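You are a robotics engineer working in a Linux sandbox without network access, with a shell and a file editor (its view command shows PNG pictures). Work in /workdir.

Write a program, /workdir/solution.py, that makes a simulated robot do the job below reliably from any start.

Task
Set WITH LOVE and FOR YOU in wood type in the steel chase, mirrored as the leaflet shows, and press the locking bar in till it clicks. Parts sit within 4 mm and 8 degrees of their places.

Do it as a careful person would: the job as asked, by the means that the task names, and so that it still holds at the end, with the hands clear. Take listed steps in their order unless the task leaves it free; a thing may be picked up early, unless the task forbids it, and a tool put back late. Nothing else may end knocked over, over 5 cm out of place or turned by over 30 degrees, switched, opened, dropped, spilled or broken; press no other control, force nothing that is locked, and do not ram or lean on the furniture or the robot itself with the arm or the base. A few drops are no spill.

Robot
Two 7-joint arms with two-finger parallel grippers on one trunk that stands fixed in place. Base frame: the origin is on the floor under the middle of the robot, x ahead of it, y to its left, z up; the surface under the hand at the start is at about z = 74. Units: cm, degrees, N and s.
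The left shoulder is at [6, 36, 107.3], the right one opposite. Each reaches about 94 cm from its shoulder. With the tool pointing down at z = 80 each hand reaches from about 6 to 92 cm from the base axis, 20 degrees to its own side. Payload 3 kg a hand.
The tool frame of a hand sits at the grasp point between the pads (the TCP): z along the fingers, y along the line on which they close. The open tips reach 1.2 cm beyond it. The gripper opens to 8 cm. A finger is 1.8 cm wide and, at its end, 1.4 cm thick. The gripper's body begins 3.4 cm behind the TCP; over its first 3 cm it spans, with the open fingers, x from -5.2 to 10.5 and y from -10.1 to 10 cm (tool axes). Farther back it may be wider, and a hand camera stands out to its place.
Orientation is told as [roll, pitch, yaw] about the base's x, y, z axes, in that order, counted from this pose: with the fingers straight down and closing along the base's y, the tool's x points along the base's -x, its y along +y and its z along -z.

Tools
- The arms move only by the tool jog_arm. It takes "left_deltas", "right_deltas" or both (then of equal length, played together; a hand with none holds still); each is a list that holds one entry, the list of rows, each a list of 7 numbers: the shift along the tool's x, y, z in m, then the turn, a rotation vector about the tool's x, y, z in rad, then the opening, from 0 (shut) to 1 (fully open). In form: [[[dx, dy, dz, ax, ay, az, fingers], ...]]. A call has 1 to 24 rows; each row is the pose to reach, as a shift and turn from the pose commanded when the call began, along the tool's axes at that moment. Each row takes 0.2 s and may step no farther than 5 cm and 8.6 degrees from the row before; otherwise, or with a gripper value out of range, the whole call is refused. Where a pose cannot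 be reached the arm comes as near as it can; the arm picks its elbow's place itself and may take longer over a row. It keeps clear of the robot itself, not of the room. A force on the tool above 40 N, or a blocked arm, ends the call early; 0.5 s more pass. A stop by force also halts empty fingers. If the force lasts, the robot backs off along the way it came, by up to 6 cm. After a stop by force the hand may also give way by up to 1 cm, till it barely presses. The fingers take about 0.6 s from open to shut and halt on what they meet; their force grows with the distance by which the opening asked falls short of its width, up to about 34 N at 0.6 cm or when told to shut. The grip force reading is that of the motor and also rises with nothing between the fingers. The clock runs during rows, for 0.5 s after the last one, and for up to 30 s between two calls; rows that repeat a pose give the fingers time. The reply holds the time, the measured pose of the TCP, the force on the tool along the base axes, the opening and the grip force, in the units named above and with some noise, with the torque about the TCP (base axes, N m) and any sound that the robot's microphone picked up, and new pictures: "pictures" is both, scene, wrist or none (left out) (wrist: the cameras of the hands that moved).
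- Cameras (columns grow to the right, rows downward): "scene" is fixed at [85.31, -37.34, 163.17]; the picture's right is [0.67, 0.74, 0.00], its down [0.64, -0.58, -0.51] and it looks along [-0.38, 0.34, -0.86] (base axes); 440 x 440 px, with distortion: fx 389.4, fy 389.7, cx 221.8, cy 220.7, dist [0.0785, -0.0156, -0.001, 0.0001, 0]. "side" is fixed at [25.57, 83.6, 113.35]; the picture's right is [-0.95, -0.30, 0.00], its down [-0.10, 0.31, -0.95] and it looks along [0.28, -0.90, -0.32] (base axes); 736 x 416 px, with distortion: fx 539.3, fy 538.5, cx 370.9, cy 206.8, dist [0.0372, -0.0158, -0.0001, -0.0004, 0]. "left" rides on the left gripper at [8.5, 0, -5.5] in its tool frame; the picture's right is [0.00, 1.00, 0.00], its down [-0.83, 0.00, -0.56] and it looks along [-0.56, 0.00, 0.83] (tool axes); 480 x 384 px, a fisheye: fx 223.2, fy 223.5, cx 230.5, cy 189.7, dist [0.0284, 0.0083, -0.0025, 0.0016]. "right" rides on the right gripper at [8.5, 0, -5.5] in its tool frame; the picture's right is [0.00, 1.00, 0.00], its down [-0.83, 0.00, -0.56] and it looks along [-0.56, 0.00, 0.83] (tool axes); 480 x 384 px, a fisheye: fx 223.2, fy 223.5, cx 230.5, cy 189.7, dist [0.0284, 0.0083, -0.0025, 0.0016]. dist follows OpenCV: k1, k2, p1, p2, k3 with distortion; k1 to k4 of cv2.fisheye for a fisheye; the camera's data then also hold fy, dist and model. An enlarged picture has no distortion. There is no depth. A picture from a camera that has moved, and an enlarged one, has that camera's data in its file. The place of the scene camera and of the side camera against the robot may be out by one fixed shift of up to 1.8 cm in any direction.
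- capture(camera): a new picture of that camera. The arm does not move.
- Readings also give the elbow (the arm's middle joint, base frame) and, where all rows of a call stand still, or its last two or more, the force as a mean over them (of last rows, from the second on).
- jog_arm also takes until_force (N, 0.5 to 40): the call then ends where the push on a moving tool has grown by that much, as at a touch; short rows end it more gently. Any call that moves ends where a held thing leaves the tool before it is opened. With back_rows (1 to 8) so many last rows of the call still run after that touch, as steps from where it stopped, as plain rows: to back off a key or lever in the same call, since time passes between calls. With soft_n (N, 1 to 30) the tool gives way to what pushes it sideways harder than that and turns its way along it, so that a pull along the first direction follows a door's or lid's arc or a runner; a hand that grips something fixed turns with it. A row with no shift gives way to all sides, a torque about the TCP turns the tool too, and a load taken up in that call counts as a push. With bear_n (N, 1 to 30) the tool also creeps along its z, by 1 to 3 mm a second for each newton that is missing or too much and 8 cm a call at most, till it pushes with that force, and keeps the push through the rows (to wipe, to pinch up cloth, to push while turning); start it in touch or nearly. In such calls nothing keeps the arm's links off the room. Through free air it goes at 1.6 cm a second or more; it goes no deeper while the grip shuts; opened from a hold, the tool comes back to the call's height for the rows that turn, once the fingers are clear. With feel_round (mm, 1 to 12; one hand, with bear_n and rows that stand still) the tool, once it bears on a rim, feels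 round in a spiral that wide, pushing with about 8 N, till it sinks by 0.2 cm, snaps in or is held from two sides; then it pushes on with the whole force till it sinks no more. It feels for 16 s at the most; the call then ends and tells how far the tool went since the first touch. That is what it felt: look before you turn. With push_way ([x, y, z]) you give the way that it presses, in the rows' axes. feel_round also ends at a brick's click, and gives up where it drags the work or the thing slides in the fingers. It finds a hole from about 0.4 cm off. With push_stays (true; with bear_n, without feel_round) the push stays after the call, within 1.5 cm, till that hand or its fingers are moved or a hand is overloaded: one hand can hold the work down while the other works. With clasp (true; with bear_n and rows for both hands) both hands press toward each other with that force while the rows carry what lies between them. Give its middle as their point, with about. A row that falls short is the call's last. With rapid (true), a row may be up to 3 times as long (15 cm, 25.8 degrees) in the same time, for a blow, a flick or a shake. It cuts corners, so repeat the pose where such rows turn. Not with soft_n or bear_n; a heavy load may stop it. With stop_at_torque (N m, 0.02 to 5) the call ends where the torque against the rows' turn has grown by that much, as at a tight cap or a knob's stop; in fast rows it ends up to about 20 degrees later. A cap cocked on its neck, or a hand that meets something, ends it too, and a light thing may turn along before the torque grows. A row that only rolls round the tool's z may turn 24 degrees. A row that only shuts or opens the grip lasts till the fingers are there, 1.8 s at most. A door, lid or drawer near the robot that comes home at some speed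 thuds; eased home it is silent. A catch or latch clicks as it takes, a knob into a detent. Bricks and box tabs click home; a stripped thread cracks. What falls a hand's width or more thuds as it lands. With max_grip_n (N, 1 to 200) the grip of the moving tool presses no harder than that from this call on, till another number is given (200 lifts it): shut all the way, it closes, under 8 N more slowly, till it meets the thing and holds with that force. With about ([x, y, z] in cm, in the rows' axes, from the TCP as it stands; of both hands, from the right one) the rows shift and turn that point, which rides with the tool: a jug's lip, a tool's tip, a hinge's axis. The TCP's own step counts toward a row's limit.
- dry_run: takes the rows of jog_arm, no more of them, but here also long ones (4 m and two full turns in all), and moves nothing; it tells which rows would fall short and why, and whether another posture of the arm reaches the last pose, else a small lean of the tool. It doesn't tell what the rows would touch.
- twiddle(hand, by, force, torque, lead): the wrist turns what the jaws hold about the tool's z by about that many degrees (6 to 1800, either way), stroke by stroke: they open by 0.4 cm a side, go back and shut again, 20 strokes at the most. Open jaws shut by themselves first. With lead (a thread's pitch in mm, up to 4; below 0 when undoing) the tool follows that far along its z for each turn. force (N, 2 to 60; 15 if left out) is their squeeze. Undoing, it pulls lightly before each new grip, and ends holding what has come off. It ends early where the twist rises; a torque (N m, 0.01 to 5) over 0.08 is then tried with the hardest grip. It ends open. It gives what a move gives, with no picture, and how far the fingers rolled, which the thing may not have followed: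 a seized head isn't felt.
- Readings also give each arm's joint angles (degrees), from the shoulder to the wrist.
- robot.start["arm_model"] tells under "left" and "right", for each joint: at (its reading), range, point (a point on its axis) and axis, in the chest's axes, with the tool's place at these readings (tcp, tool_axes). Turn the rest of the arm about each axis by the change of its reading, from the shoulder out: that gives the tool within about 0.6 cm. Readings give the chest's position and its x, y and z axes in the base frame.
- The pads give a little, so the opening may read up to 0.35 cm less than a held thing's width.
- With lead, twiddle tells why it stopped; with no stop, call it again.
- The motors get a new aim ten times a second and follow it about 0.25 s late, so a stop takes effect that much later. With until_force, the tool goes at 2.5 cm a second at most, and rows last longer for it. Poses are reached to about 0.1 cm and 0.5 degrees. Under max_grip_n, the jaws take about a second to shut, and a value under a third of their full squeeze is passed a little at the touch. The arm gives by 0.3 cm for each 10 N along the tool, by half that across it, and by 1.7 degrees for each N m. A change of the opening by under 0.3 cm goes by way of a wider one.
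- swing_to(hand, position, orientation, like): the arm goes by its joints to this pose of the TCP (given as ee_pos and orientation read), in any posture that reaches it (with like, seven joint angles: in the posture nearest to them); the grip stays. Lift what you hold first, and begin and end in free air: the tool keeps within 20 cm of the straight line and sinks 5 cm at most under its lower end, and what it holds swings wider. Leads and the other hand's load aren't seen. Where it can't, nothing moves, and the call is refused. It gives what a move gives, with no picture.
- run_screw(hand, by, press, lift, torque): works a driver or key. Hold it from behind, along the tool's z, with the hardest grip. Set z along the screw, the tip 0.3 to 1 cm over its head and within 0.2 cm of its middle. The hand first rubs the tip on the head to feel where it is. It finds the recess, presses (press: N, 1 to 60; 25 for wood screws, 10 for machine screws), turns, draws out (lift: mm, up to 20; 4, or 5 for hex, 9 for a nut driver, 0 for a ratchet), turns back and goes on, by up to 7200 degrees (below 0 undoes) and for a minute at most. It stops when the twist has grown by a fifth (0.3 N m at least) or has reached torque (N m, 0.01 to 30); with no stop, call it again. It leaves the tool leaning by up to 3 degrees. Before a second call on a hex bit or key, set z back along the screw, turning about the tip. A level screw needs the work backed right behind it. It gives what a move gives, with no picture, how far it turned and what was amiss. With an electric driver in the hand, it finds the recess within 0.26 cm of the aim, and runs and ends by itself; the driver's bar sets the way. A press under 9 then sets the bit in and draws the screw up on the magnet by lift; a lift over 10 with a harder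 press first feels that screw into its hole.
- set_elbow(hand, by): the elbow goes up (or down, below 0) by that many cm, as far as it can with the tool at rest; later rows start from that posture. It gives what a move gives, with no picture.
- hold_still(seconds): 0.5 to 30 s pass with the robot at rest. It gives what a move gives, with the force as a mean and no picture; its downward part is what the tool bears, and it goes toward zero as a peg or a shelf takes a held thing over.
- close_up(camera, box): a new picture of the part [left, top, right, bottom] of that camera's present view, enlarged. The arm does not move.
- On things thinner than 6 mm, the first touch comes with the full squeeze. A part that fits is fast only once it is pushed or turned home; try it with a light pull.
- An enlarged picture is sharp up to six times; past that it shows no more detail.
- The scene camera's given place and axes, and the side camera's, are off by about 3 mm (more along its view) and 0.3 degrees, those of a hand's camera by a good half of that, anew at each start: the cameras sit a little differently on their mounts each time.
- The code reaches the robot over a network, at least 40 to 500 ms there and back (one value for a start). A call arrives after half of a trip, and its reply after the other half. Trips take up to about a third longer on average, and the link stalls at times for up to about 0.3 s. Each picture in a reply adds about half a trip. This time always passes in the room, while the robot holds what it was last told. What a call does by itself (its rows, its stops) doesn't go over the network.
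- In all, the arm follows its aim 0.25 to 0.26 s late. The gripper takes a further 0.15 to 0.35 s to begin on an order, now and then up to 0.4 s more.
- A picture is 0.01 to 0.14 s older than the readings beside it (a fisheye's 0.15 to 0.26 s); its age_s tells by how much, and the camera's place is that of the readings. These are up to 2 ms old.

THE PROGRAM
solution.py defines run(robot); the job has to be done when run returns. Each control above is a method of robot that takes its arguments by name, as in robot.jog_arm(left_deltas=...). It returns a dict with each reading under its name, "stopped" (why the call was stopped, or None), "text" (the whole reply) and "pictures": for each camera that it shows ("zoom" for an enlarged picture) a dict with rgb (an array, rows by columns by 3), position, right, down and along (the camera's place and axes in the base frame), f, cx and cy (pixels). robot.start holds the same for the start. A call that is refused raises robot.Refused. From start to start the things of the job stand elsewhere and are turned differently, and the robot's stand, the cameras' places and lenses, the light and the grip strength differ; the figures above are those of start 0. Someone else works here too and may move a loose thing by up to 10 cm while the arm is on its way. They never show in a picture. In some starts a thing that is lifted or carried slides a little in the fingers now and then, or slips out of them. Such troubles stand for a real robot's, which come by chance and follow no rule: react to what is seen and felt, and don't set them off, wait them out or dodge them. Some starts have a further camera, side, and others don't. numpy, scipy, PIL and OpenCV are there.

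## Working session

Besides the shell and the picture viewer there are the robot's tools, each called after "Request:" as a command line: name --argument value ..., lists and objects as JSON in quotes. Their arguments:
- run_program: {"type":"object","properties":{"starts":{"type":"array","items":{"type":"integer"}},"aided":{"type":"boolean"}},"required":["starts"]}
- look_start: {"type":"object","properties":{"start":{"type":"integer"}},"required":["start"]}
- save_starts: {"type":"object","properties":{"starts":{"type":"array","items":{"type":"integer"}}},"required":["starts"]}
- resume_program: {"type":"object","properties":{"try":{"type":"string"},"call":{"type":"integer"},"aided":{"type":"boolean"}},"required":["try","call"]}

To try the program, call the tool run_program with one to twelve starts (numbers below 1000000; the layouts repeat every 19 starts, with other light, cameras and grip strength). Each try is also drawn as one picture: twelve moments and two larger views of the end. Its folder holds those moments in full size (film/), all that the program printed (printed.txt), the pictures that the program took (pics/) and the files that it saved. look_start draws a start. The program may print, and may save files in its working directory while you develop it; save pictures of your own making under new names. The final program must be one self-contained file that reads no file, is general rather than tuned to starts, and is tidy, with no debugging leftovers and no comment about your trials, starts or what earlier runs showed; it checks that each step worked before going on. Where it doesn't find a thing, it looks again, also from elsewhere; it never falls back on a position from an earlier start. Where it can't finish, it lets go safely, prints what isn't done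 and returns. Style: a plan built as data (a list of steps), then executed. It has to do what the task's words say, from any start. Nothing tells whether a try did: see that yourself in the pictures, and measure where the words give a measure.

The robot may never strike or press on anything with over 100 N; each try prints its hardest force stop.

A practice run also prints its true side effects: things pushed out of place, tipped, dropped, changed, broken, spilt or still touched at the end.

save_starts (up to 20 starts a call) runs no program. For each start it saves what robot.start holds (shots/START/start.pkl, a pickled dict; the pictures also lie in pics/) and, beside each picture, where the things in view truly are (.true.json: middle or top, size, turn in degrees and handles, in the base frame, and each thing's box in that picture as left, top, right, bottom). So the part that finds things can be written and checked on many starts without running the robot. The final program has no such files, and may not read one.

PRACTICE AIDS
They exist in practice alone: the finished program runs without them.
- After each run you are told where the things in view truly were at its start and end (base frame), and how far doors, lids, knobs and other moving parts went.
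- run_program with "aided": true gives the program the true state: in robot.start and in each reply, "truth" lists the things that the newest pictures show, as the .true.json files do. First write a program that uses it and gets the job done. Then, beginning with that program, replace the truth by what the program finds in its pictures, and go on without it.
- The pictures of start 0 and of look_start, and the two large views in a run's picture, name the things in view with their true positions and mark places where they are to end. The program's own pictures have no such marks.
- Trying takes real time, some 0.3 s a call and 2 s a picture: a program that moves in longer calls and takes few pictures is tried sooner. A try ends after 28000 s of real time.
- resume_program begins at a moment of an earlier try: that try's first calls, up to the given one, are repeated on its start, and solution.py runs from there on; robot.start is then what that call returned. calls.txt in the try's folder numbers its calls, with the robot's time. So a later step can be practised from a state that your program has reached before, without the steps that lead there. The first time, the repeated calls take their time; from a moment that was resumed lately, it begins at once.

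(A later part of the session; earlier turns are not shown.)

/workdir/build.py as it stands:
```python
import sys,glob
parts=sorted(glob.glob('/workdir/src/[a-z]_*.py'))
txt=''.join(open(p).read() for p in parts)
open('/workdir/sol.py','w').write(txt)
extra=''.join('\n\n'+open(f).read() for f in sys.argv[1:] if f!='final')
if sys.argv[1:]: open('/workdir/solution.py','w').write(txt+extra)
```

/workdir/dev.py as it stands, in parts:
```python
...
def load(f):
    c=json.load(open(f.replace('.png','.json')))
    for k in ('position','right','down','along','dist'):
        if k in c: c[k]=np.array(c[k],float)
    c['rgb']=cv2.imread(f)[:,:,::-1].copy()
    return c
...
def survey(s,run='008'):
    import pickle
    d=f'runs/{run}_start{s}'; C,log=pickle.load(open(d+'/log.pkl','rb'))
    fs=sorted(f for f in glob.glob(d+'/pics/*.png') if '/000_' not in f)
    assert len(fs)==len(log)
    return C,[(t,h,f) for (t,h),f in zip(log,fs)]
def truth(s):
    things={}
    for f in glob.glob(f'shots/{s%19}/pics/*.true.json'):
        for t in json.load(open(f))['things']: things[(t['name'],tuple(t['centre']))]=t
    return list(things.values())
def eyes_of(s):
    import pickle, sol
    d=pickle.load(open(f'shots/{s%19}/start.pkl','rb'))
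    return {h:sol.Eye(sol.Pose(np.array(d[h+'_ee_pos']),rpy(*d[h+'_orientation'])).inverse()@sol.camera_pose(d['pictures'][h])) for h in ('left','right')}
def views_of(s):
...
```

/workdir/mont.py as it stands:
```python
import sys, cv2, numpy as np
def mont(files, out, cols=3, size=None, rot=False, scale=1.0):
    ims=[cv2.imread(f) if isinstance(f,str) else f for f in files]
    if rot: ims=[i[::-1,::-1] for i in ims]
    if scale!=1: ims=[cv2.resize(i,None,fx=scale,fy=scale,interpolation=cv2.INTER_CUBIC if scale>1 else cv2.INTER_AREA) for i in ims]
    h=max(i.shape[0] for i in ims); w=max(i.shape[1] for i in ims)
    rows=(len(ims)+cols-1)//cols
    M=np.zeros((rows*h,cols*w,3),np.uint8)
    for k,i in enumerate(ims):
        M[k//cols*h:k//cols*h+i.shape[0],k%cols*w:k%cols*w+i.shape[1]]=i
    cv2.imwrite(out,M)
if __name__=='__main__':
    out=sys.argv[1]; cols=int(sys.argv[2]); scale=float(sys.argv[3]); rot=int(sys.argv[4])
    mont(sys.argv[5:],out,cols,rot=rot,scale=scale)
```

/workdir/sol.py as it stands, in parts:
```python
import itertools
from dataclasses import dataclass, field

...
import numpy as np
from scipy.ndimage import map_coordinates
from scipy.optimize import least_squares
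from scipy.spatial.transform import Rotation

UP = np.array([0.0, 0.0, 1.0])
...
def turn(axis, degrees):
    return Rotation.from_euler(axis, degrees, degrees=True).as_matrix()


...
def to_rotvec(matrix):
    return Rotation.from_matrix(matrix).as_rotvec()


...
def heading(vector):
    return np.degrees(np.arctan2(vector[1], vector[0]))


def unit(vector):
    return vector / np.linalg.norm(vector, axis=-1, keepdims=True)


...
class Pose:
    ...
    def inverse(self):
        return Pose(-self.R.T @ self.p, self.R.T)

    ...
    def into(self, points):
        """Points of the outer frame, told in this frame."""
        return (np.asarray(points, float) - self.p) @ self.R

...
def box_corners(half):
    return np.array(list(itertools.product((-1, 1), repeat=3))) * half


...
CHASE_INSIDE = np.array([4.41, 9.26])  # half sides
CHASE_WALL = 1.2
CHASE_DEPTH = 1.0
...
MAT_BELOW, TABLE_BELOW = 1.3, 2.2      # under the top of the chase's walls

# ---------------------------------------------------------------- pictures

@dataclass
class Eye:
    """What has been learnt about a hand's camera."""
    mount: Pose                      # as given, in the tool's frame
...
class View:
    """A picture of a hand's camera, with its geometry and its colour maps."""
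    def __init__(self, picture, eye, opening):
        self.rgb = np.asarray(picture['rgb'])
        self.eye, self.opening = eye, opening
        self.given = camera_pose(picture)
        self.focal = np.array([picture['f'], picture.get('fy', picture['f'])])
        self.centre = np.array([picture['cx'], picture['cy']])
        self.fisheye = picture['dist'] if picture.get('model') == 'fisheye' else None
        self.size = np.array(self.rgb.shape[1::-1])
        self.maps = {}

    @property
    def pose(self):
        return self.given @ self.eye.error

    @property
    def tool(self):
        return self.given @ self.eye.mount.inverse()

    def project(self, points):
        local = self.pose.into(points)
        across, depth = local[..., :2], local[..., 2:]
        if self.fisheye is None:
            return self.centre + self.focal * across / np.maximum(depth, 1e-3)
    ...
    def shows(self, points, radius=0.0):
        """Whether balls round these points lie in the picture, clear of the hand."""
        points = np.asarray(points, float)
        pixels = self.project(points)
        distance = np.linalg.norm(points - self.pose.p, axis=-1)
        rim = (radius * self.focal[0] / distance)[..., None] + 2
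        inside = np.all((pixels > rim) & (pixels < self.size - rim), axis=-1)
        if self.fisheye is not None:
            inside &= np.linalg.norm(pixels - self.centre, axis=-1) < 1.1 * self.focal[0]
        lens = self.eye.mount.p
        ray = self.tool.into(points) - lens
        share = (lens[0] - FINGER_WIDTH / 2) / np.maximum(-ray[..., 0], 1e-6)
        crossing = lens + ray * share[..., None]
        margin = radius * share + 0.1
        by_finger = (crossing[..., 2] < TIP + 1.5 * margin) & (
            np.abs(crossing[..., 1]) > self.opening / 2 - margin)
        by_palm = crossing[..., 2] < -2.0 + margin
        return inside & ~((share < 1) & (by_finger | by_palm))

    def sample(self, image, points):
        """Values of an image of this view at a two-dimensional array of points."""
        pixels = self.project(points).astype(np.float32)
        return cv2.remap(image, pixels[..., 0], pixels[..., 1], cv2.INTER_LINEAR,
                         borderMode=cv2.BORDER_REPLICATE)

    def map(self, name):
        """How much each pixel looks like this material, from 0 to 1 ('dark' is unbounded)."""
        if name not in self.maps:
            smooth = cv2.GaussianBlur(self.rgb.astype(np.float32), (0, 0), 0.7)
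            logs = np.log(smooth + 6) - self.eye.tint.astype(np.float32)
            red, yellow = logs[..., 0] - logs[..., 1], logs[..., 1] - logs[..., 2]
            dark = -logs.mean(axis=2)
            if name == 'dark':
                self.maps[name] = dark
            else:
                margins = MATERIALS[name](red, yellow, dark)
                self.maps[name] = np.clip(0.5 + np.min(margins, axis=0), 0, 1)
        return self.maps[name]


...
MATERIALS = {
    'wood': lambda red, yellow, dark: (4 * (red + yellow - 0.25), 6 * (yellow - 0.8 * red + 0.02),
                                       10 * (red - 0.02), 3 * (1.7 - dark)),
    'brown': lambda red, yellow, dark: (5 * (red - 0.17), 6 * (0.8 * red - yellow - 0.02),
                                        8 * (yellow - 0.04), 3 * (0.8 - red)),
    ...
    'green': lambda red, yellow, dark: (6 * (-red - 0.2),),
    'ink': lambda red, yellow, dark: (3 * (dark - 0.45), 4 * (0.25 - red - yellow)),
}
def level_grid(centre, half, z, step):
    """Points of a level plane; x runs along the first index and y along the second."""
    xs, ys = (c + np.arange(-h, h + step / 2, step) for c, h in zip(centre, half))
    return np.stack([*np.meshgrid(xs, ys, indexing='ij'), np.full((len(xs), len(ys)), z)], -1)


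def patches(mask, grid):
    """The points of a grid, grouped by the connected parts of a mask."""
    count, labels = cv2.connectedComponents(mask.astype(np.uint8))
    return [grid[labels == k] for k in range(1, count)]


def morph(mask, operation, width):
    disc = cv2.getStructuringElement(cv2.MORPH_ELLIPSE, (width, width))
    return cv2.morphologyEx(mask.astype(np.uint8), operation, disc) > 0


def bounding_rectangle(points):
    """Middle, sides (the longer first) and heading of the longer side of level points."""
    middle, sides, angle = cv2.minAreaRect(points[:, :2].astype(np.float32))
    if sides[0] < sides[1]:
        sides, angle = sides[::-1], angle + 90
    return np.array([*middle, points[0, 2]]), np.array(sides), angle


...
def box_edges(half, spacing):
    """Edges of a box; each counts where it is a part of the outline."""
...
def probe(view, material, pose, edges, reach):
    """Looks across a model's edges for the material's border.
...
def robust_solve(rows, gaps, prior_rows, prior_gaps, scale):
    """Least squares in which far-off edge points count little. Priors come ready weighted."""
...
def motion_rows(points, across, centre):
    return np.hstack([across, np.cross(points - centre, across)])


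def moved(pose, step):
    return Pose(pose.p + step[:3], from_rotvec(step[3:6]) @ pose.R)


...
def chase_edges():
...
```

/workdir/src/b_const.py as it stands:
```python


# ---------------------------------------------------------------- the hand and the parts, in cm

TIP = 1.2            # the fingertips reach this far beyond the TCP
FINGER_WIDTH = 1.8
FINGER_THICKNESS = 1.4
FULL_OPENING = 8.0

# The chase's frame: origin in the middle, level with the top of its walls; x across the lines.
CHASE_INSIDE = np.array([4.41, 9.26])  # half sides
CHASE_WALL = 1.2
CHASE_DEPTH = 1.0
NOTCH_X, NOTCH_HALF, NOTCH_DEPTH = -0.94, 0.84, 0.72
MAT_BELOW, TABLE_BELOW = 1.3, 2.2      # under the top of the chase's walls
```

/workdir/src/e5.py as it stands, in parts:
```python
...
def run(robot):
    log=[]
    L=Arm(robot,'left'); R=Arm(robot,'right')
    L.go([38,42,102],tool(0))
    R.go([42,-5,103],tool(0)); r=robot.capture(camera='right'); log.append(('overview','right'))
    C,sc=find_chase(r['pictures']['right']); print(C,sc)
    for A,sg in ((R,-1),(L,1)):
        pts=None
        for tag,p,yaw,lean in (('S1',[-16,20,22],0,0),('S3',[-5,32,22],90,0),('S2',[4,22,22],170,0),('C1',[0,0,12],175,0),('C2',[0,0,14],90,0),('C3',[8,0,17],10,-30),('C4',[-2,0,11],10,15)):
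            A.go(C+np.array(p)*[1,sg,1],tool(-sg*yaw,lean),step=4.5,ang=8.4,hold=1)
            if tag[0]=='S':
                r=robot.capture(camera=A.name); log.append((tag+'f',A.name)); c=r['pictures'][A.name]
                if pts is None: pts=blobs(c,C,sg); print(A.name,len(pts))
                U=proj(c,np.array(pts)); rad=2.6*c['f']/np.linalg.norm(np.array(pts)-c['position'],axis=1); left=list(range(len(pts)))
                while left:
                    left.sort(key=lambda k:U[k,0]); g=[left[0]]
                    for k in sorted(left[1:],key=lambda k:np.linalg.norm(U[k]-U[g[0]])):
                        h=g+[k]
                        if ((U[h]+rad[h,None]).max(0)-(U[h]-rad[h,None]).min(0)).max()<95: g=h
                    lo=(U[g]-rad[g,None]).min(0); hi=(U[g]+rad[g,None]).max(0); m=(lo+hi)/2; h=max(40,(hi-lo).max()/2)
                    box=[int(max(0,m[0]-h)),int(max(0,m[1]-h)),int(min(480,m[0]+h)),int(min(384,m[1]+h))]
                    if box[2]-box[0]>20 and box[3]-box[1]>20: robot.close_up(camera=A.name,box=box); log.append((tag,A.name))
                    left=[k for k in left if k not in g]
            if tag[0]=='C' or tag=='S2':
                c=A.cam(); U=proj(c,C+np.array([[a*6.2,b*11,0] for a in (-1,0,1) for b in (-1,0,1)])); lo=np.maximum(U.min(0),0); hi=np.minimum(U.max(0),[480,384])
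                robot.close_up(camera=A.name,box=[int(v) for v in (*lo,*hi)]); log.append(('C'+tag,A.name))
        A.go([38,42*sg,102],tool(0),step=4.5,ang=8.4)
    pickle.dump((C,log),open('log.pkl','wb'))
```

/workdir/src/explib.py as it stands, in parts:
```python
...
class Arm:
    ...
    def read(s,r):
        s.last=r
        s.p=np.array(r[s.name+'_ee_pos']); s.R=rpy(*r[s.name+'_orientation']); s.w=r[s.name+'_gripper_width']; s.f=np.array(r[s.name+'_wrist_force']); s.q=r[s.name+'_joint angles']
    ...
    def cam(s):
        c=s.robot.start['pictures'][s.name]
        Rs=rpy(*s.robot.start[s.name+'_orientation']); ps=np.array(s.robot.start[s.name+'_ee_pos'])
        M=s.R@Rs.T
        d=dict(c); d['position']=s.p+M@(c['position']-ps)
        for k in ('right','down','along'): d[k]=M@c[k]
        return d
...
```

View /workdir/w/m.png

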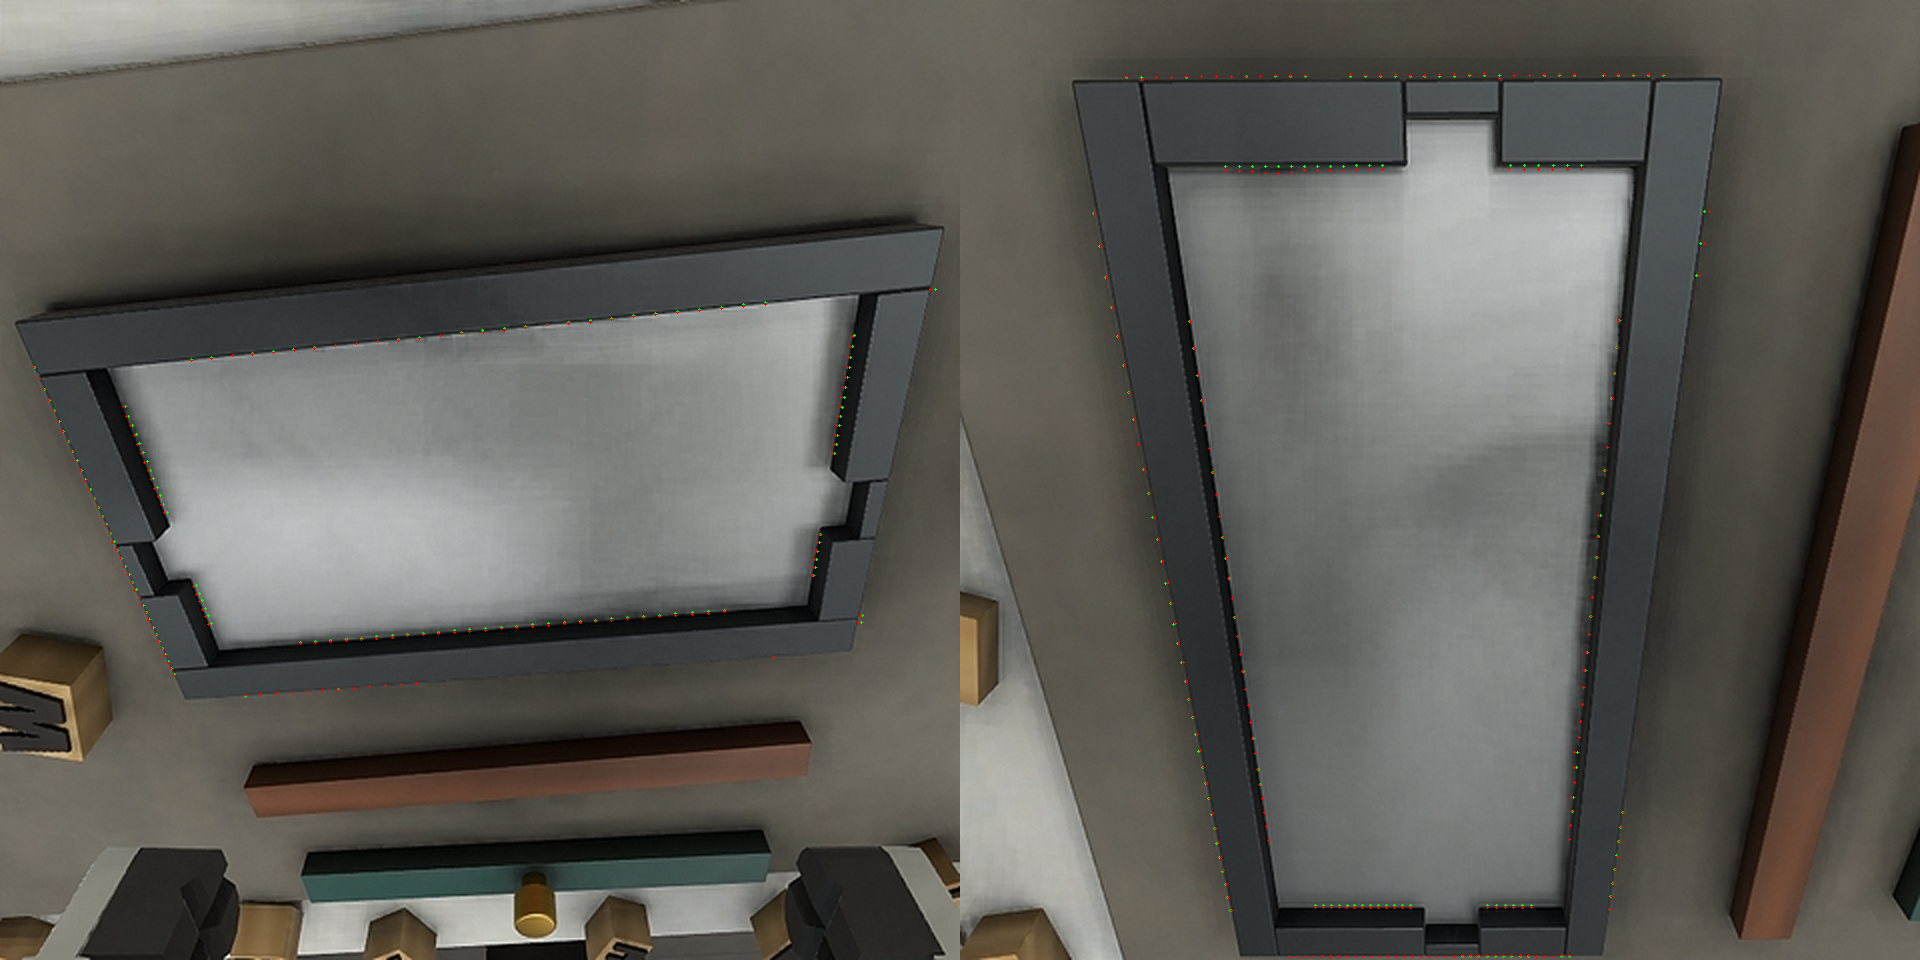

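```bash
cd /workdir; python3 - <<'E'
s=open('src/c_view.py').read()
s=s.replace("""                self.maps[name] = dark
""","""                self.maps[name] = -np.exp(-dark)
""")
open('src/c_view.py','w').write(s)
E
python3 build.py; cat > t6.py <<'E'
from dev import *
import sol,time
np.set_printoptions(precision=3,suppress=True,linewidth=200)
D=[views_of(s) for s in range(10)]
print([round(d[1].p[2],2) for d in D])
# joint estimate of the dims, z fixed
def dims_rows(L,A):
    ix,iy=sol.CHASE_INSIDE
    R=np.zeros((len(L),5))
    onx=np.abs(np.abs(L[:,0])-ix)<1e-3; ony=np.abs(np.abs(L[:,1])-iy)<1e-3
    ox=np.abs(np.abs(L[:,0])-ix-sol.CHASE_WALL)<1e-3; oy=np.abs(np.abs(L[:,1])-iy-sol.CHASE_WALL)<1e-3
    R[:,0]=(onx|ox)*np.sign(L[:,0])*A[:,0]; R[:,1]=(ony|oy)*np.sign(L[:,1])*A[:,1]
    R[:,2]=ox*np.sign(L[:,0])*A[:,0]+oy*np.sign(L[:,1])*A[:,1]
    R[:,3]=-1.*(L[:,2]<-.5)*A[:,2]; R[:,4]=1
    return R
for free in (0,1):
  out=[]
  for V,ch,q,E in D:
    ed=sol.chase_edges(); eyes=list(E.values()); rows=[];gaps=[]
    for v in V:
        if v.tag[0]!='C': continue
        P,A,g=sol.probe(v,'dark',ch,ed,0.15); cam=v.pose
        own=-sol.motion_rows(cam.into(P),A@cam.R,0)
        rows.append(np.hstack([sol.motion_rows(P,A,ch.p),dims_rows(ch.into(P),A@ch.R)]+[own*(e is v.eye) for e in eyes])); gaps.append(g)
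    rows=np.vstack(rows); gaps=np.concatenate(gaps)
    sp=np.array([1,1,1 if free else 1e-4,1e-5,1e-5,.1]+[1]*5+[.2,.2,.3,.003,.003,.003]*2)
    pull=np.r_[0,0,76.2-ch.p[2],np.zeros(8),-np.concatenate([np.r_[e.error.p,sol.to_rotvec(e.error.R)] for e in eyes])]
    st=sol.robust_solve(rows,gaps,np.diag(1/sp),pull/sp,0.02)
    out.append(np.r_[ch.p+st[:3],st[6:11],np.median(np.abs(gaps-rows@st))])
  print(np.array(out)); print(np.mean(out,0)[2:])
E
python3 t6.py
```

```text
[np.float64(76.3), np.float64(76.28), np.float64(76.21), np.float64(76.28), np.float64(76.18), np.float64(76.26), np.float64(76.32), np.float64(76.24), np.float64(76.34), np.float64(76.27)]
[[63.285  0.548 76.2   -0.03  -0.013  0.099 -0.062 -0.032  0.014]
 [48.278 -9.513 76.2   -0.122 -0.093  0.291  0.09  -0.153  0.016]
 [53.29  -4.506 76.2   -0.139 -0.131  0.31   0.048 -0.152  0.014]
 [48.335  0.515 76.2   -0.053 -0.037  0.133 -0.001 -0.072  0.014]
 [58.313 -4.483 76.2   -0.199 -0.168  0.419  0.144 -0.223  0.014]
 [63.299  0.479 76.2   -0.148 -0.122  0.336  0.067 -0.165  0.016]
 [48.313  0.527 76.2   -0.041 -0.011  0.112 -0.017 -0.052  0.012]
 [63.291  0.464 76.2   -0.187 -0.165  0.427  0.112 -0.214  0.014]
 [53.329 -9.479 76.2   -0.086 -0.061  0.239 -0.004 -0.104  0.013]
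 [53.34   0.548 76.2   -0.11  -0.089  0.262  0.043 -0.129  0.016]]
[76.2   -0.112 -0.089  0.263  0.042 -0.13   0.014]
[[63.284  0.549 76.11   0.075  0.091 -0.101 -0.195  0.087  0.014]
 [48.276 -9.511 76.069  0.031  0.057  0.001 -0.117  0.022  0.016]
 [53.289 -4.506 75.894  0.186  0.195 -0.294 -0.382  0.215  0.009]
 [48.335  0.515 76.136  0.027  0.04  -0.019 -0.115  0.022  0.014]
 [58.311 -4.484 75.876  0.08   0.119 -0.087 -0.218  0.086  0.012]
 [63.302  0.48  76.002  0.11   0.127 -0.154 -0.286  0.133  0.015]
 [48.313  0.527 76.187 -0.023  0.007  0.077 -0.042 -0.031  0.012]
 [63.29   0.468 75.919  0.122  0.146 -0.153 -0.287  0.134  0.011]
 [53.328 -9.479 76.097  0.022  0.046  0.036 -0.146  0.018  0.013]
 [53.341  0.549 76.101  0.019  0.036  0.015 -0.133  0.021  0.015]]
[76.039  0.065  0.086 -0.068 -0.192  0.071  0.013]
```

```bash
cd /workdir; sed -i 's/+\[1\]\*5+/+SP+/; s/^for free in (0,1):/for free,SP in ((0,[1,1,1,1,1e-4]),(1,[1,1,1,1,1e-4]),(0,[1,1,1e-4,1e-4,1])):/; s/print(np.array(out)); print(np.mean(out,0)\[2:\])/print(np.mean(out,0)[2:],np.std(out,0)[2:])/' t6.py; python3 t6.py
```

```text
[np.float64(76.3), np.float64(76.28), np.float64(76.21), np.float64(76.28), np.float64(76.18), np.float64(76.26), np.float64(76.32), np.float64(76.24), np.float64(76.34), np.float64(76.27)]
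[76.2   -0.004  0.007  0.036 -0.096 -0.     0.015] [0.    0.008 0.017 0.016 0.019 0.    0.002]
[76.073  0.004  0.027  0.052 -0.113  0.     0.013] [0.079 0.005 0.01  0.02  0.023 0.    0.002]
[76.2    0.007  0.029  0.    -0.    -0.012  0.016] [0.    0.007 0.012 0.    0.    0.003 0.002]
```

```bash
cd /workdir; sed -i 's/76.2-ch.p\[2\]/76.1-ch.p[2]/' t6.py; sed -i 's/CHASE_DEPTH = 1.0/CHASE_DEPTH = 0.9/; s/CHASE_INSIDE = np.array(\[4.41, 9.26\])/CHASE_INSIDE = np.array([4.41, 9.28])/; s/MAT_BELOW, TABLE_BELOW = 1.3, 2.2 /MAT_BELOW, TABLE_BELOW = 1.2, 2.1 /' src/b_const.py; python3 build.py; python3 t6.py
```

```text
[np.float64(76.19), np.float64(76.17), np.float64(76.07), np.float64(76.18), np.float64(76.12), np.float64(76.12), np.float64(76.23), np.float64(76.13), np.float64(76.24), np.float64(76.18)]
[76.1    0.005  0.008  0.041 -0.004  0.     0.014] [0.    0.006 0.01  0.012 0.013 0.    0.001]
[76.078  0.006  0.011  0.044 -0.007  0.     0.013] [0.075 0.005 0.009 0.019 0.022 0.    0.002]
[76.1    0.023  0.027  0.    -0.     0.015  0.014] [0.    0.005 0.01  0.    0.    0.002 0.001]
```

```bash
cd /workdir; sed -i 's/CHASE_INSIDE = np.array(\[4.41, 9.28\])/CHASE_INSIDE = np.array([4.42, 9.29])/; s/CHASE_WALL = 1.2/CHASE_WALL = 1.23/' src/b_const.py
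python3 build.py; cat > t7.py <<'E'
from dev import *
import sol
ims=[]
for s in (0,1,3,5,7,8):
    V,ch,q,E=views_of(s)
    vs=[v for v in V if v.tag in('S1','S3','S2')]
    vs=[v for v in vs if 0.02<v.map('wood').mean()<0.2]
    vs.sort(key=lambda v:-v.map('wood').mean())
    for v in (vs[0],vs[3]):
        a=v.rgb[:,:,::-1]; b=(np.stack([v.map('ink'),v.map('wood'),v.map('red')],-1)*255).astype(np.uint8)
        ims+=[a,b]
mont(ims,'w/m.png',6,scale=0.65)
E
python3 t7.py
```

```text
(no output)
```

View /workdir/w/m.png

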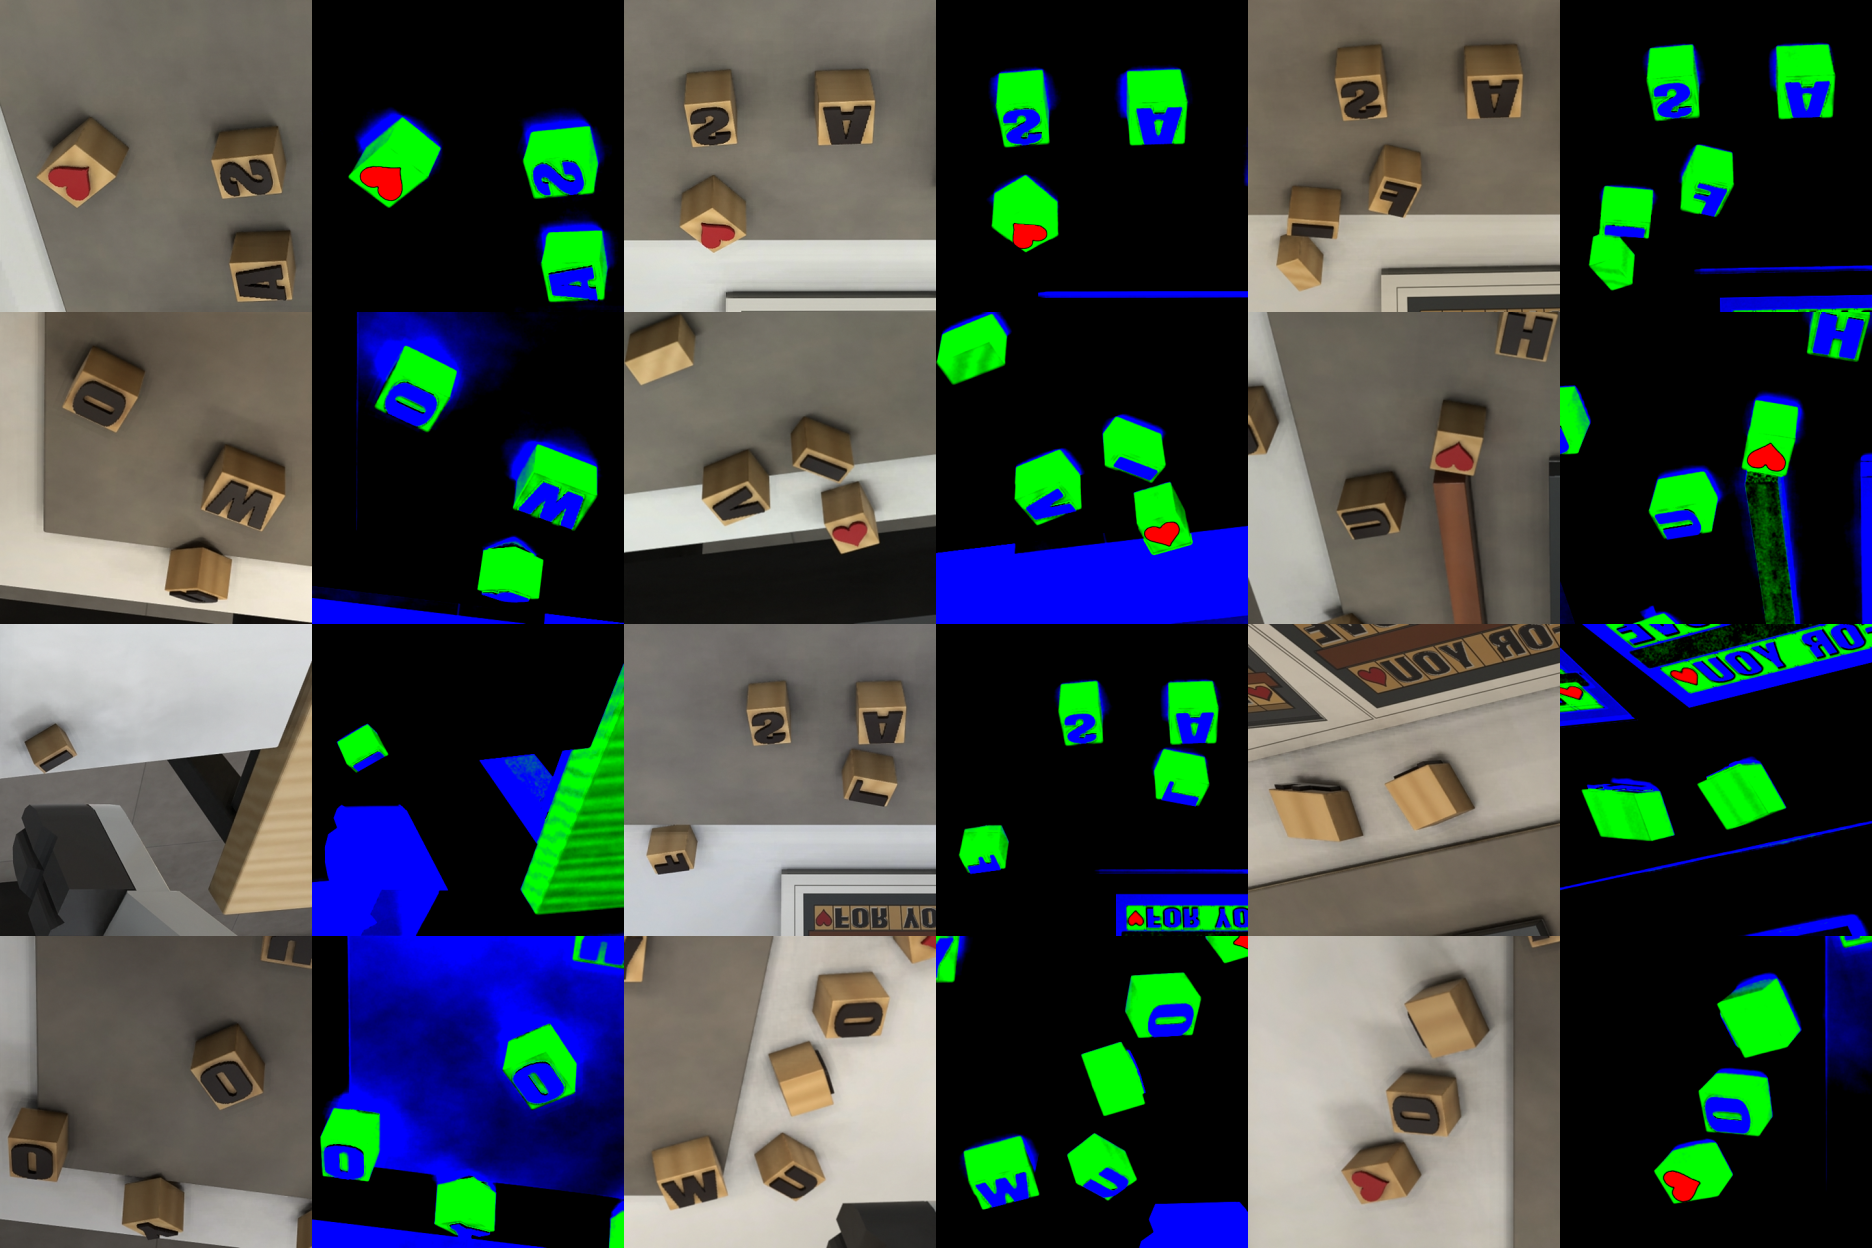

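```bash
cd /workdir; python3 - <<'E'
s=open('src/c_view.py').read()
s=s.replace("6 * (yellow - 0.8 * red + 0.02),","6 * (yellow - 1.25 * red + 0.02),")
s=s.replace("6 * (0.8 * red - yellow - 0.02),","6 * (1.2 * red - yellow - 0.04),")
s=s.replace("3 * (dark - 0.45)","3 * (dark - 0.55)")
s=s.replace("""        self.size = np.array(self.rgb.shape[1::-1])
        self.maps = {}
""","""        self.size = np.array(self.rgb.shape[1::-1])
        self.tool = self.given @ eye.mount.inverse()
        self.usable = None  # where set, a mask of the pixels that count
        self.maps = {}
""")
s=s.replace("""    @property
    def tool(self):
        return self.given @ self.eye.mount.inverse()

""","")
s=s.replace("""    def sample(self, image, points):""","""    def cut(self, point, radius):
        \"\"\"The part of this view round a point, at CUT_SCALE pixels to the cm.\"\"\"
        side = int(2 * radius * CUT_SCALE)
        middle = self.project(point)
        taken = int(2 * radius * self.focal[0] / np.linalg.norm(point - self.pose.p))
        part = copy.copy(self)
        part.rgb, present = (
            cv2.resize(cv2.getRectSubPix(image, (taken, taken), tuple(middle)), (side, side),
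                       interpolation=cv2.INTER_AREA if taken > side else cv2.INTER_LINEAR)
            for image in (self.rgb, np.pad(np.ones(self.size[::-1] - 2, np.float32), 1)))
        part.focal = self.focal * side / taken
        part.centre = (self.centre - middle) * side / taken + (side - 1) / 2
        part.size, part.usable, part.maps = np.array([side, side]), present > 0.99, {}
        return part

    def paint(self, image, outlines, value):
        loops = [np.round(self.project(loop).clip(-2000, 2000) * 16).astype(np.int32)
                 for loop in outlines]
        cv2.fillPoly(image, loops, value, shift=4)

    def paint_solid(self, image, corners, value):
        pixels = np.round(self.project(corners).clip(-2000, 2000) * 16).astype(np.int32)
        cv2.fillConvexPoly(image, cv2.convexHull(pixels), value, shift=4)

    def sample(self, image, points):""")
s=s.replace("""        lens = self.eye.mount.p
""","""        if self.usable is not None:
            column, row = np.moveaxis(np.round(pixels).clip(0, self.size - 1).astype(int), -1, 0)
            inside &= self.usable[row, column]
        lens = self.eye.mount.p
""")
s=s.replace("""# ---------------------------------------------------------------- pictures
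""","""# ---------------------------------------------------------------- pictures

CUT_SCALE = 30

""")
open('src/c_view.py','w').write(s)
s=open('src/a_base.py').read()
s=s.replace("import itertools\n","import copy\nimport itertools\n").replace("from scipy.ndimage import map_coordinates\nfrom scipy.optimize import least_squares\n","")
open('src/a_base.py','w').write(s)
E
cat > src/e_box.py <<'E'


# ---------------------------------------------------------------- boxes

def box_outline_rows(pose, half, points, across):
    """How the outline of a box moves with its pose and with its half sides."""
    local = pose.into(points)
    on_face = np.sign(local) * (np.abs(local) > half - 1e-6)
    return np.hstack([motion_rows(points, across, pose.p), on_face * (across @ pose.R)])


def resting_priors(pose, half, floor, slack):
    """Rows and gaps that lay a box flat on a floor; slack (cm) tells how loosely."""
    k = np.argmax(np.abs(pose.R[2]))
    tilt = np.cross(pose.R[:, k] * np.sign(pose.R[2, k]), UP)
    rows = np.zeros((3, 9))
    rows[0, 2], rows[0, 6 + k], rows[1, 3], rows[2, 4] = 1, -1, 1, 1
    return rows / slack, np.array([floor + half[k] - pose.p[2], tilt[0], tilt[1]]) / slack


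def fit_box(views, material, pose, half, stages, floor=None, play=0.0, edges=None):
    """Fits a box to the borders of a material. Each stage is a reach and a slack for resting.

    The half sides may change by about play."""
    usual = half
    for reach, slack in stages:
        outline = box_edges(half, max(0.45, half.max() / 12)) if edges is None else edges
        points, across, gaps = map(np.concatenate, zip(
            *(probe(view, material, pose, outline, reach) for view in views)))
        spread = np.array([0.6] * 3 + [0.6 / half.max()] * 3 + [play + 1e-5] * 3)
        priors, pulls = np.diag(1 / spread), np.r_[np.zeros(6), usual - half] / spread
        if slack:
            rows, resting = resting_priors(pose, half, floor, slack)
            priors, pulls = np.vstack([priors, rows]), np.r_[pulls, resting]
        step = robust_solve(box_outline_rows(pose, half, points, across), gaps,
                            priors, pulls, reach / 5)
        pose, half = moved(pose, step), np.clip(half + step[6:], 0.55 * usual, 1.6 * usual)
    return pose, half


def box_gain(views, material, pose, half):
    """The area of a material that a box covers in these views, less that of the ground."""
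    gain = 0.0
    for view in views:
        cover = np.zeros(view.usable.shape, np.uint8)
        view.paint_solid(cover, pose.out(box_corners(half)), 1)
        own = view.map(material)
        ground = 1 - np.maximum(own, view.map('face'))
        gain += (own - ground)[(cover > 0) & view.usable].sum()
    return gain / CUT_SCALE ** 2
E
python3 - <<'E'
s=open('/workdir/src/c_view.py').read()
s=s.replace("""                self.maps[name] = -np.exp(-dark)
""","""                self.maps[name] = -np.exp(-dark)
            elif name == 'face':
                self.maps[name] = np.maximum(self.map('ink'), self.map('red'))
""")
open('/workdir/src/c_view.py','w').write(s)
E
python3 build.py; cat > t8.py <<'E'
from dev import *
import sol,time,pickle
np.set_printoptions(precision=2,suppress=True,linewidth=200)
out=[];ims=[]
for s in range(10):
    V,ch,q,E=views_of(s); Z=[v for v in V if v.tag in('S1','S2','S3')]
    T=[t for t in truth(s) if 'block' in t['name']]
    for t in T:
        c=np.array(t['centre']); 
        if t['tilt']!=0 or any(0<np.linalg.norm(np.array(u['centre'])-c)<4 for u in T): continue
        best={}
        for v in Z:
            if v.shows(c,2.0): 
                k=(v.hand,v.tag)
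                if k not in best or v.focal[0]>best[k].focal[0]: best[k]=v
        vs=[v.cut(c,3.2) for v in best.values()]
        if len(vs)<3: continue
        h=np.array([t['size'][0]/2,1.25,1.0]); fl=t['foot_top_z'][0]
        P=sol.Pose(np.array([c[0],c[1],fl+1]),sol.turn('z',t['yaw']))
        P2,h2=sol.fit_box(vs,'wood',P,h,[(.4,.02),(.3,.02),(.2,.02),(.12,0),(.1,0)],fl,0.3)
        out.append((s,t['name'],P2.p-P.p,h2-h,np.degrees(sol.to_rotvec(P2.R@P.R.T)),h2))
        P3,_=sol.fit_box(vs,'wood',P,h,[(.4,.02),(.3,.02),(.2,.02),(.12,.02),(.1,.02)],fl,0.0)
        if t['name'].split()[0]!='space':
            g=sol.level_grid((0,0),(1.7,1.4),1.3,0.02); W=P3.out(g)
            for v in vs:
                d=sol.unit(v.pose.p-P3.p)@P3.R
                ims.append((t['name'],d,v.sample(v.map('wood'),W),v.sample(v.rgb,W)))
pickle.dump(ims,open('w/glyphs.pkl','wb'))
for k in (2,3,4): print(np.median([o[k] for o in out],0),np.std([o[k] for o in out],0))
for n in sorted({o[1] for o in out}): print(n,sum(o[1]==n for o in out),2*np.median([o[5] for o in out if o[1]==n],0))
E
time python3 t8.py
```

```text
[0.01 0.01 0.02] [0.04 0.05 0.07]
[-0.03 -0.01  0.04] [0.01 0.02 0.03]
[-0.08 -0.41 -0.13] [0.72 0.75 0.43]
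heart block 8 [2.04 2.49 2.09]
letter e block 4 [1.84 2.49 2.1 ]
letter f block 6 [1.86 2.48 2.08]
letter h block 5 [2.15 2.49 2.13]
letter i block 6 [1.25 2.49 2.07]
letter l block 7 [1.84 2.47 2.08]
letter o block 13 [2.15 2.49 2.12]
letter r block 2 [2.05 2.46 2.07]
letter t block 3 [1.96 2.48 2.04]
letter v block 4 [2.13 2.47 2.08]
letter w block 7 [3.17 2.51 2.1 ]
letter y block 5 [2.06 2.52 2.08]
space block 16 [1.34 2.49 1.98]
real	0m25.692s
user	0m16.535s
sys	0m6.236s
```

```bash
cd /workdir; cat > t9.py <<'E'
import pickle,numpy as np,cv2
from mont import mont
I=pickle.load(open('w/glyphs.pkl','rb'))
ims=[]
for n in sorted({i[0] for i in I}):
    L=sorted([i for i in I if i[0]==n],key=lambda i:-i[1][2])
    show=lambda a:cv2.resize(np.ascontiguousarray(np.swapaxes(a,0,1)[::-1]),None,fx=1.5,fy=1.5)
    ims.append(show(L[0][3][:,:,::-1]))
    m=np.percentile([l[2] for l in L],85,axis=0)
    ims.append(show(np.repeat((m*255).astype(np.uint8)[...,None],3,2)))
mont(ims,'w/m.png',6)
E
python3 t9.py
```

```text
(no output)
```

View /workdir/w/m.png

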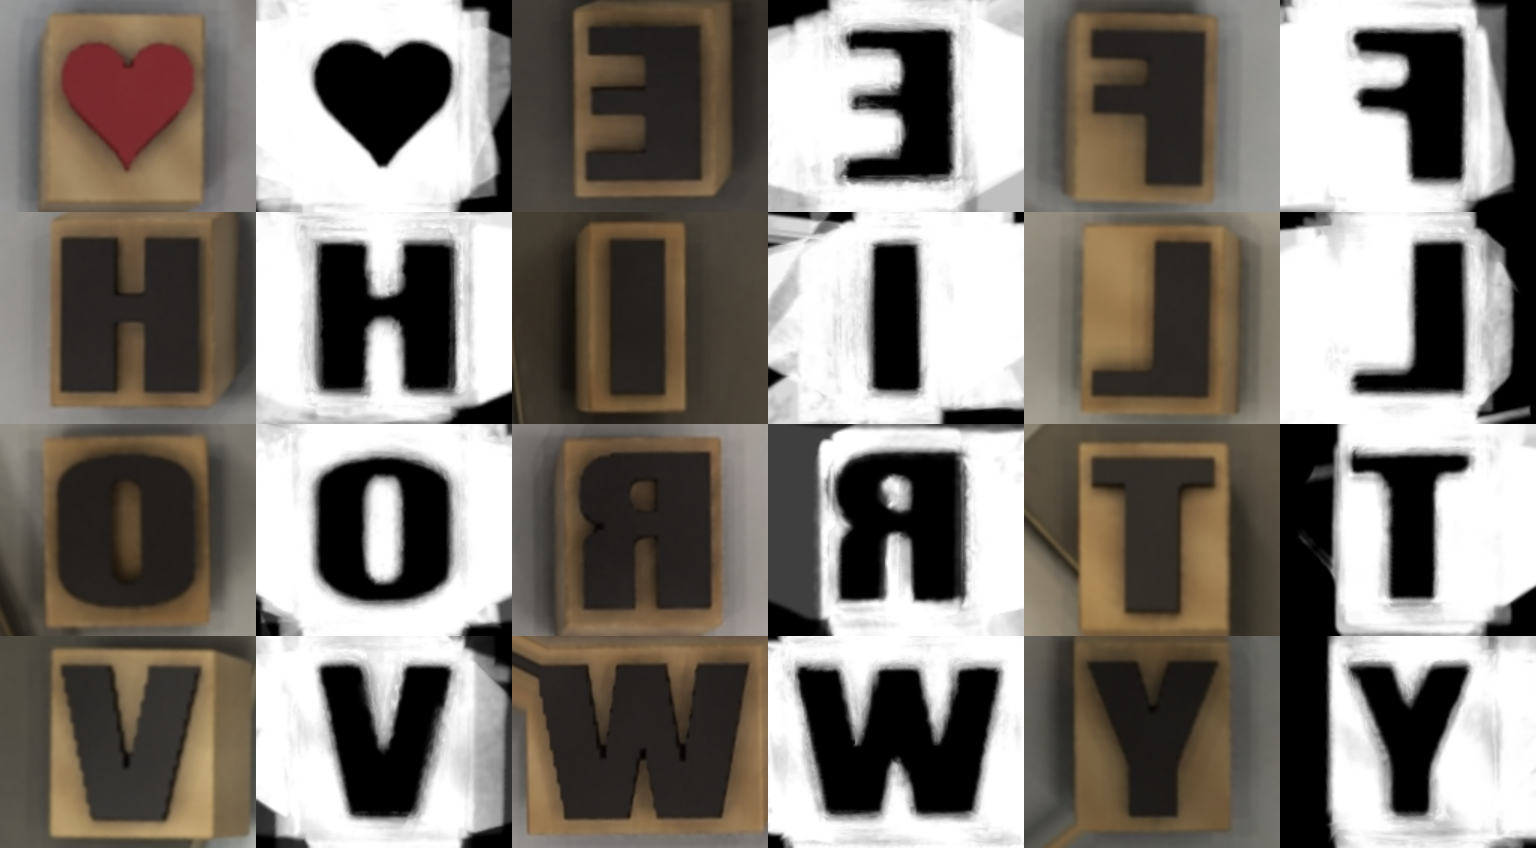

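```bash
cd /workdir; cat >> dev.py <<'E'
def cached(s):
    import pickle,os,sol
    C,L=survey(s); E=eyes_of(s); f=f'w/cal{s}.pkl'
    if not os.path.exists(f):
        V,ch,q,E=views_of(s); pickle.dump((ch.p,ch.R,{h:(e.error.p,e.error.R,e.tint) for h,e in E.items()}),open(f,'wb'))
    p,R,cal=pickle.load(open(f,'rb')); V=[]
    for h,(a,b,t) in cal.items(): E[h].error=sol.Pose(a,b); E[h].tint=t
    for t,h,f in L:
        v=sol.View(load(f),E[h],8.0); v.tag=t; v.hand=h; v.file=f; V.append(v)
    return V,sol.Pose(p,R),E
E
cat > src/f_bench.py <<'E'


# ---------------------------------------------------------------- the mat and the leaflet

@dataclass
class Slab:
    """A box that stays where it is."""
    pose: Pose
    half: np.ndarray

    def covers(self, points, margin=0.0):
        """Whether points lie over or under it."""
        flat = bounding_rectangle(self.pose.out(box_corners(self.half)))
        local = (np.asarray(points) - flat[0]) @ turn('z', flat[2])
        return np.all(np.abs(local[..., :2]) < flat[1] / 2 + margin, axis=-1)


def seen_share(views, grid, test):
    """For each point, the share of the views showing it in which it passes a test."""
    shown = np.array([view.shows(grid) for view in views])
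    passed = np.array([test(view) for view in views])
    return (shown * passed).sum(0) / np.maximum(shown.sum(0), 1)


def find_mat(views, chase):
    """The mat is the dark rectangle round the chase, on a light table."""
    top = chase.p[2] - MAT_BELOW
    grid = level_grid(chase.p[:2], (35, 50), top, 0.25)
    dark = seen_share(views, grid, lambda view: view.sample(
        (view.map('dark') > -1.3) * (1 - view.map('wood')), grid)) > 0.6
    parts = patches(morph(dark, cv2.MORPH_OPEN, 15), grid)
    around = [part for part in parts
              if np.sum(np.all(np.abs(chase.into(part))[:, :2] < CHASE_INSIDE + 4, axis=1)) > 500]
    if not around:
        return None
    middle, sides, angle = bounding_rectangle(np.vstack(around))
    half = np.array([*sides / 2, (TABLE_BELOW - MAT_BELOW) / 2])
    return Slab(Pose(middle - UP * half[2], turn('z', angle)), half)


def find_leaflet(views, chase):
    """The leaflet leans back behind the chase: the plane on which its pictures agree."""
    floor = chase.p[2] - TABLE_BELOW

    def plane(back, yaw, lean):
        return Pose(np.array([chase.p[0] + back, chase.p[1], floor]),
                    turn('z', yaw) @ turn('y', lean - 90))

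    def prints(pose, sheet, blur):
        points = pose.out(sheet)
        for view in views:
            shown = view.shows(points).astype(np.float32)
            shade = view.sample(view.map('dark'), points) * shown
            fine, coarse = (cv2.GaussianBlur(shade, (0, 0), size)
                            / (cv2.GaussianBlur(shown, (0, 0), size) + 1e-6) for size in (blur, 4))
            yield (fine - coarse) * shown

    def agreement(layers):
        return sum(a * b for a, b in itertools.combinations(layers, 2))

    def misfit(guess, blur):
        layers = list(prints(plane(*guess), middle_part, blur))
        return -agreement(layers).sum() / (sum(np.sum(layer ** 2) for layer in layers) + 1e-6)

    middle_part = level_grid((11, 0), (10, 18), 0, 0.6)
    guesses = itertools.product(np.arange(8, 30, 1.5), (-8, 0, 8), range(5, 60, 7))
    best = min((minimize(misfit, guess, args=(0.8,), method='Nelder-Mead', options={
        'initial_simplex': guess + np.vstack([np.zeros(3), np.diag([1, 3, 3])]), 'xatol': 0.05})
        for guess in sorted(guesses, key=lambda guess: misfit(guess, 1.5))[:3]),
        key=lambda result: result.fun)
    pose, sheet = plane(*best.x), level_grid((22, 0), (22, 45), 0, 0.5)
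    printed = cv2.GaussianBlur(agreement(list(prints(pose, sheet, 0.8))), (0, 0), 2)
    return best, pose, sheet, printed
E
sed -i 's/^from scipy.spatial.transform/from scipy.optimize import minimize\nfrom scipy.spatial.transform/' src/a_base.py; python3 build.py; cat > t10.py <<'E'
from dev import *
import sol,time
np.set_printoptions(precision=2,suppress=True,linewidth=200)
ims=[]
for s in range(10):
    V,ch,E=cached(s); W=[v for v in V if v.fisheye is not None]; t=time.time()
    m=sol.find_mat(W,ch); t1=time.time()
    vs=[v for v in W if v.tag in('overview','S2f')]
    b,P,sheet,pr=sol.find_leaflet(vs,ch)
    print(s,m.pose.p-ch.p,m.half,round(sol.heading(m.pose.R[:,0]),1),b.x,round(b.fun,2),round(t1-t,1),round(time.time()-t1,1))
    if s<4:
        fine=sol.level_grid((22,0),(22,45),0,0.2)
        ims+=[(v.sample(v.rgb,P.out(fine))*v.shows(P.out(fine))[...,None])[::-1,::-1,::-1] for v in vs]+[np.repeat(cv2.resize((pr/pr.max()*500).clip(0,255).astype(np.uint8),None,fx=2.5,fy=2.5)[::-1,::-1,None],3,2)]
mont(ims,'w/m.png',4)
E
python3 t10.py
```

```text
0 [-3.98  0.17 -1.65] [31.25 14.45  0.45] 90.8 [15.14 -0.19 29.79] -0.66 0.9 2.6
1 [-5.37  0.13 -1.65] [30.88 15.38  0.45] 90.0 [14.71  1.18 30.71] -0.64 0.4 2.0
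2 [-6.07  0.49 -1.65] [31.32 15.99  0.45] 90.4 [12.13 -3.73 31.23] -0.63 0.4 2.0
3 [-3.83  3.21 -1.65] [34.1  14.3   0.45] 90.7 [14.69 -1.85 30.38] -0.64 0.5 2.3
4 [-5.5  -0.62 -1.65] [31.62 16.25  0.45] 90.0 [15.24 -0.63 30.17] -0.69 0.4 1.9
5 [-5.36  0.04 -1.65] [31.08 15.56  0.45] 90.6 [15.1  -0.11 29.5 ] -0.73 0.5 3.1
6 [-4.19  0.43 -1.65] [31.75 14.21  0.45] 89.6 [15.16 -0.84 30.39] -0.62 0.5 2.0
7 [-4.13  0.12 -1.65] [30.88 14.37  0.45] 90.0 [15.09 -0.45 31.17] -0.7 0.4 3.1
8 [-4.    0.12 -1.65] [31.38 14.5   0.45] 90.0 [15.04 -0.13 30.91] -0.69 0.5 2.5
9 [-5.55  0.1  -1.65] [31.16 15.69  0.45] 89.7 [15.11 -0.53 30.01] -0.66 0.4 2.4
```

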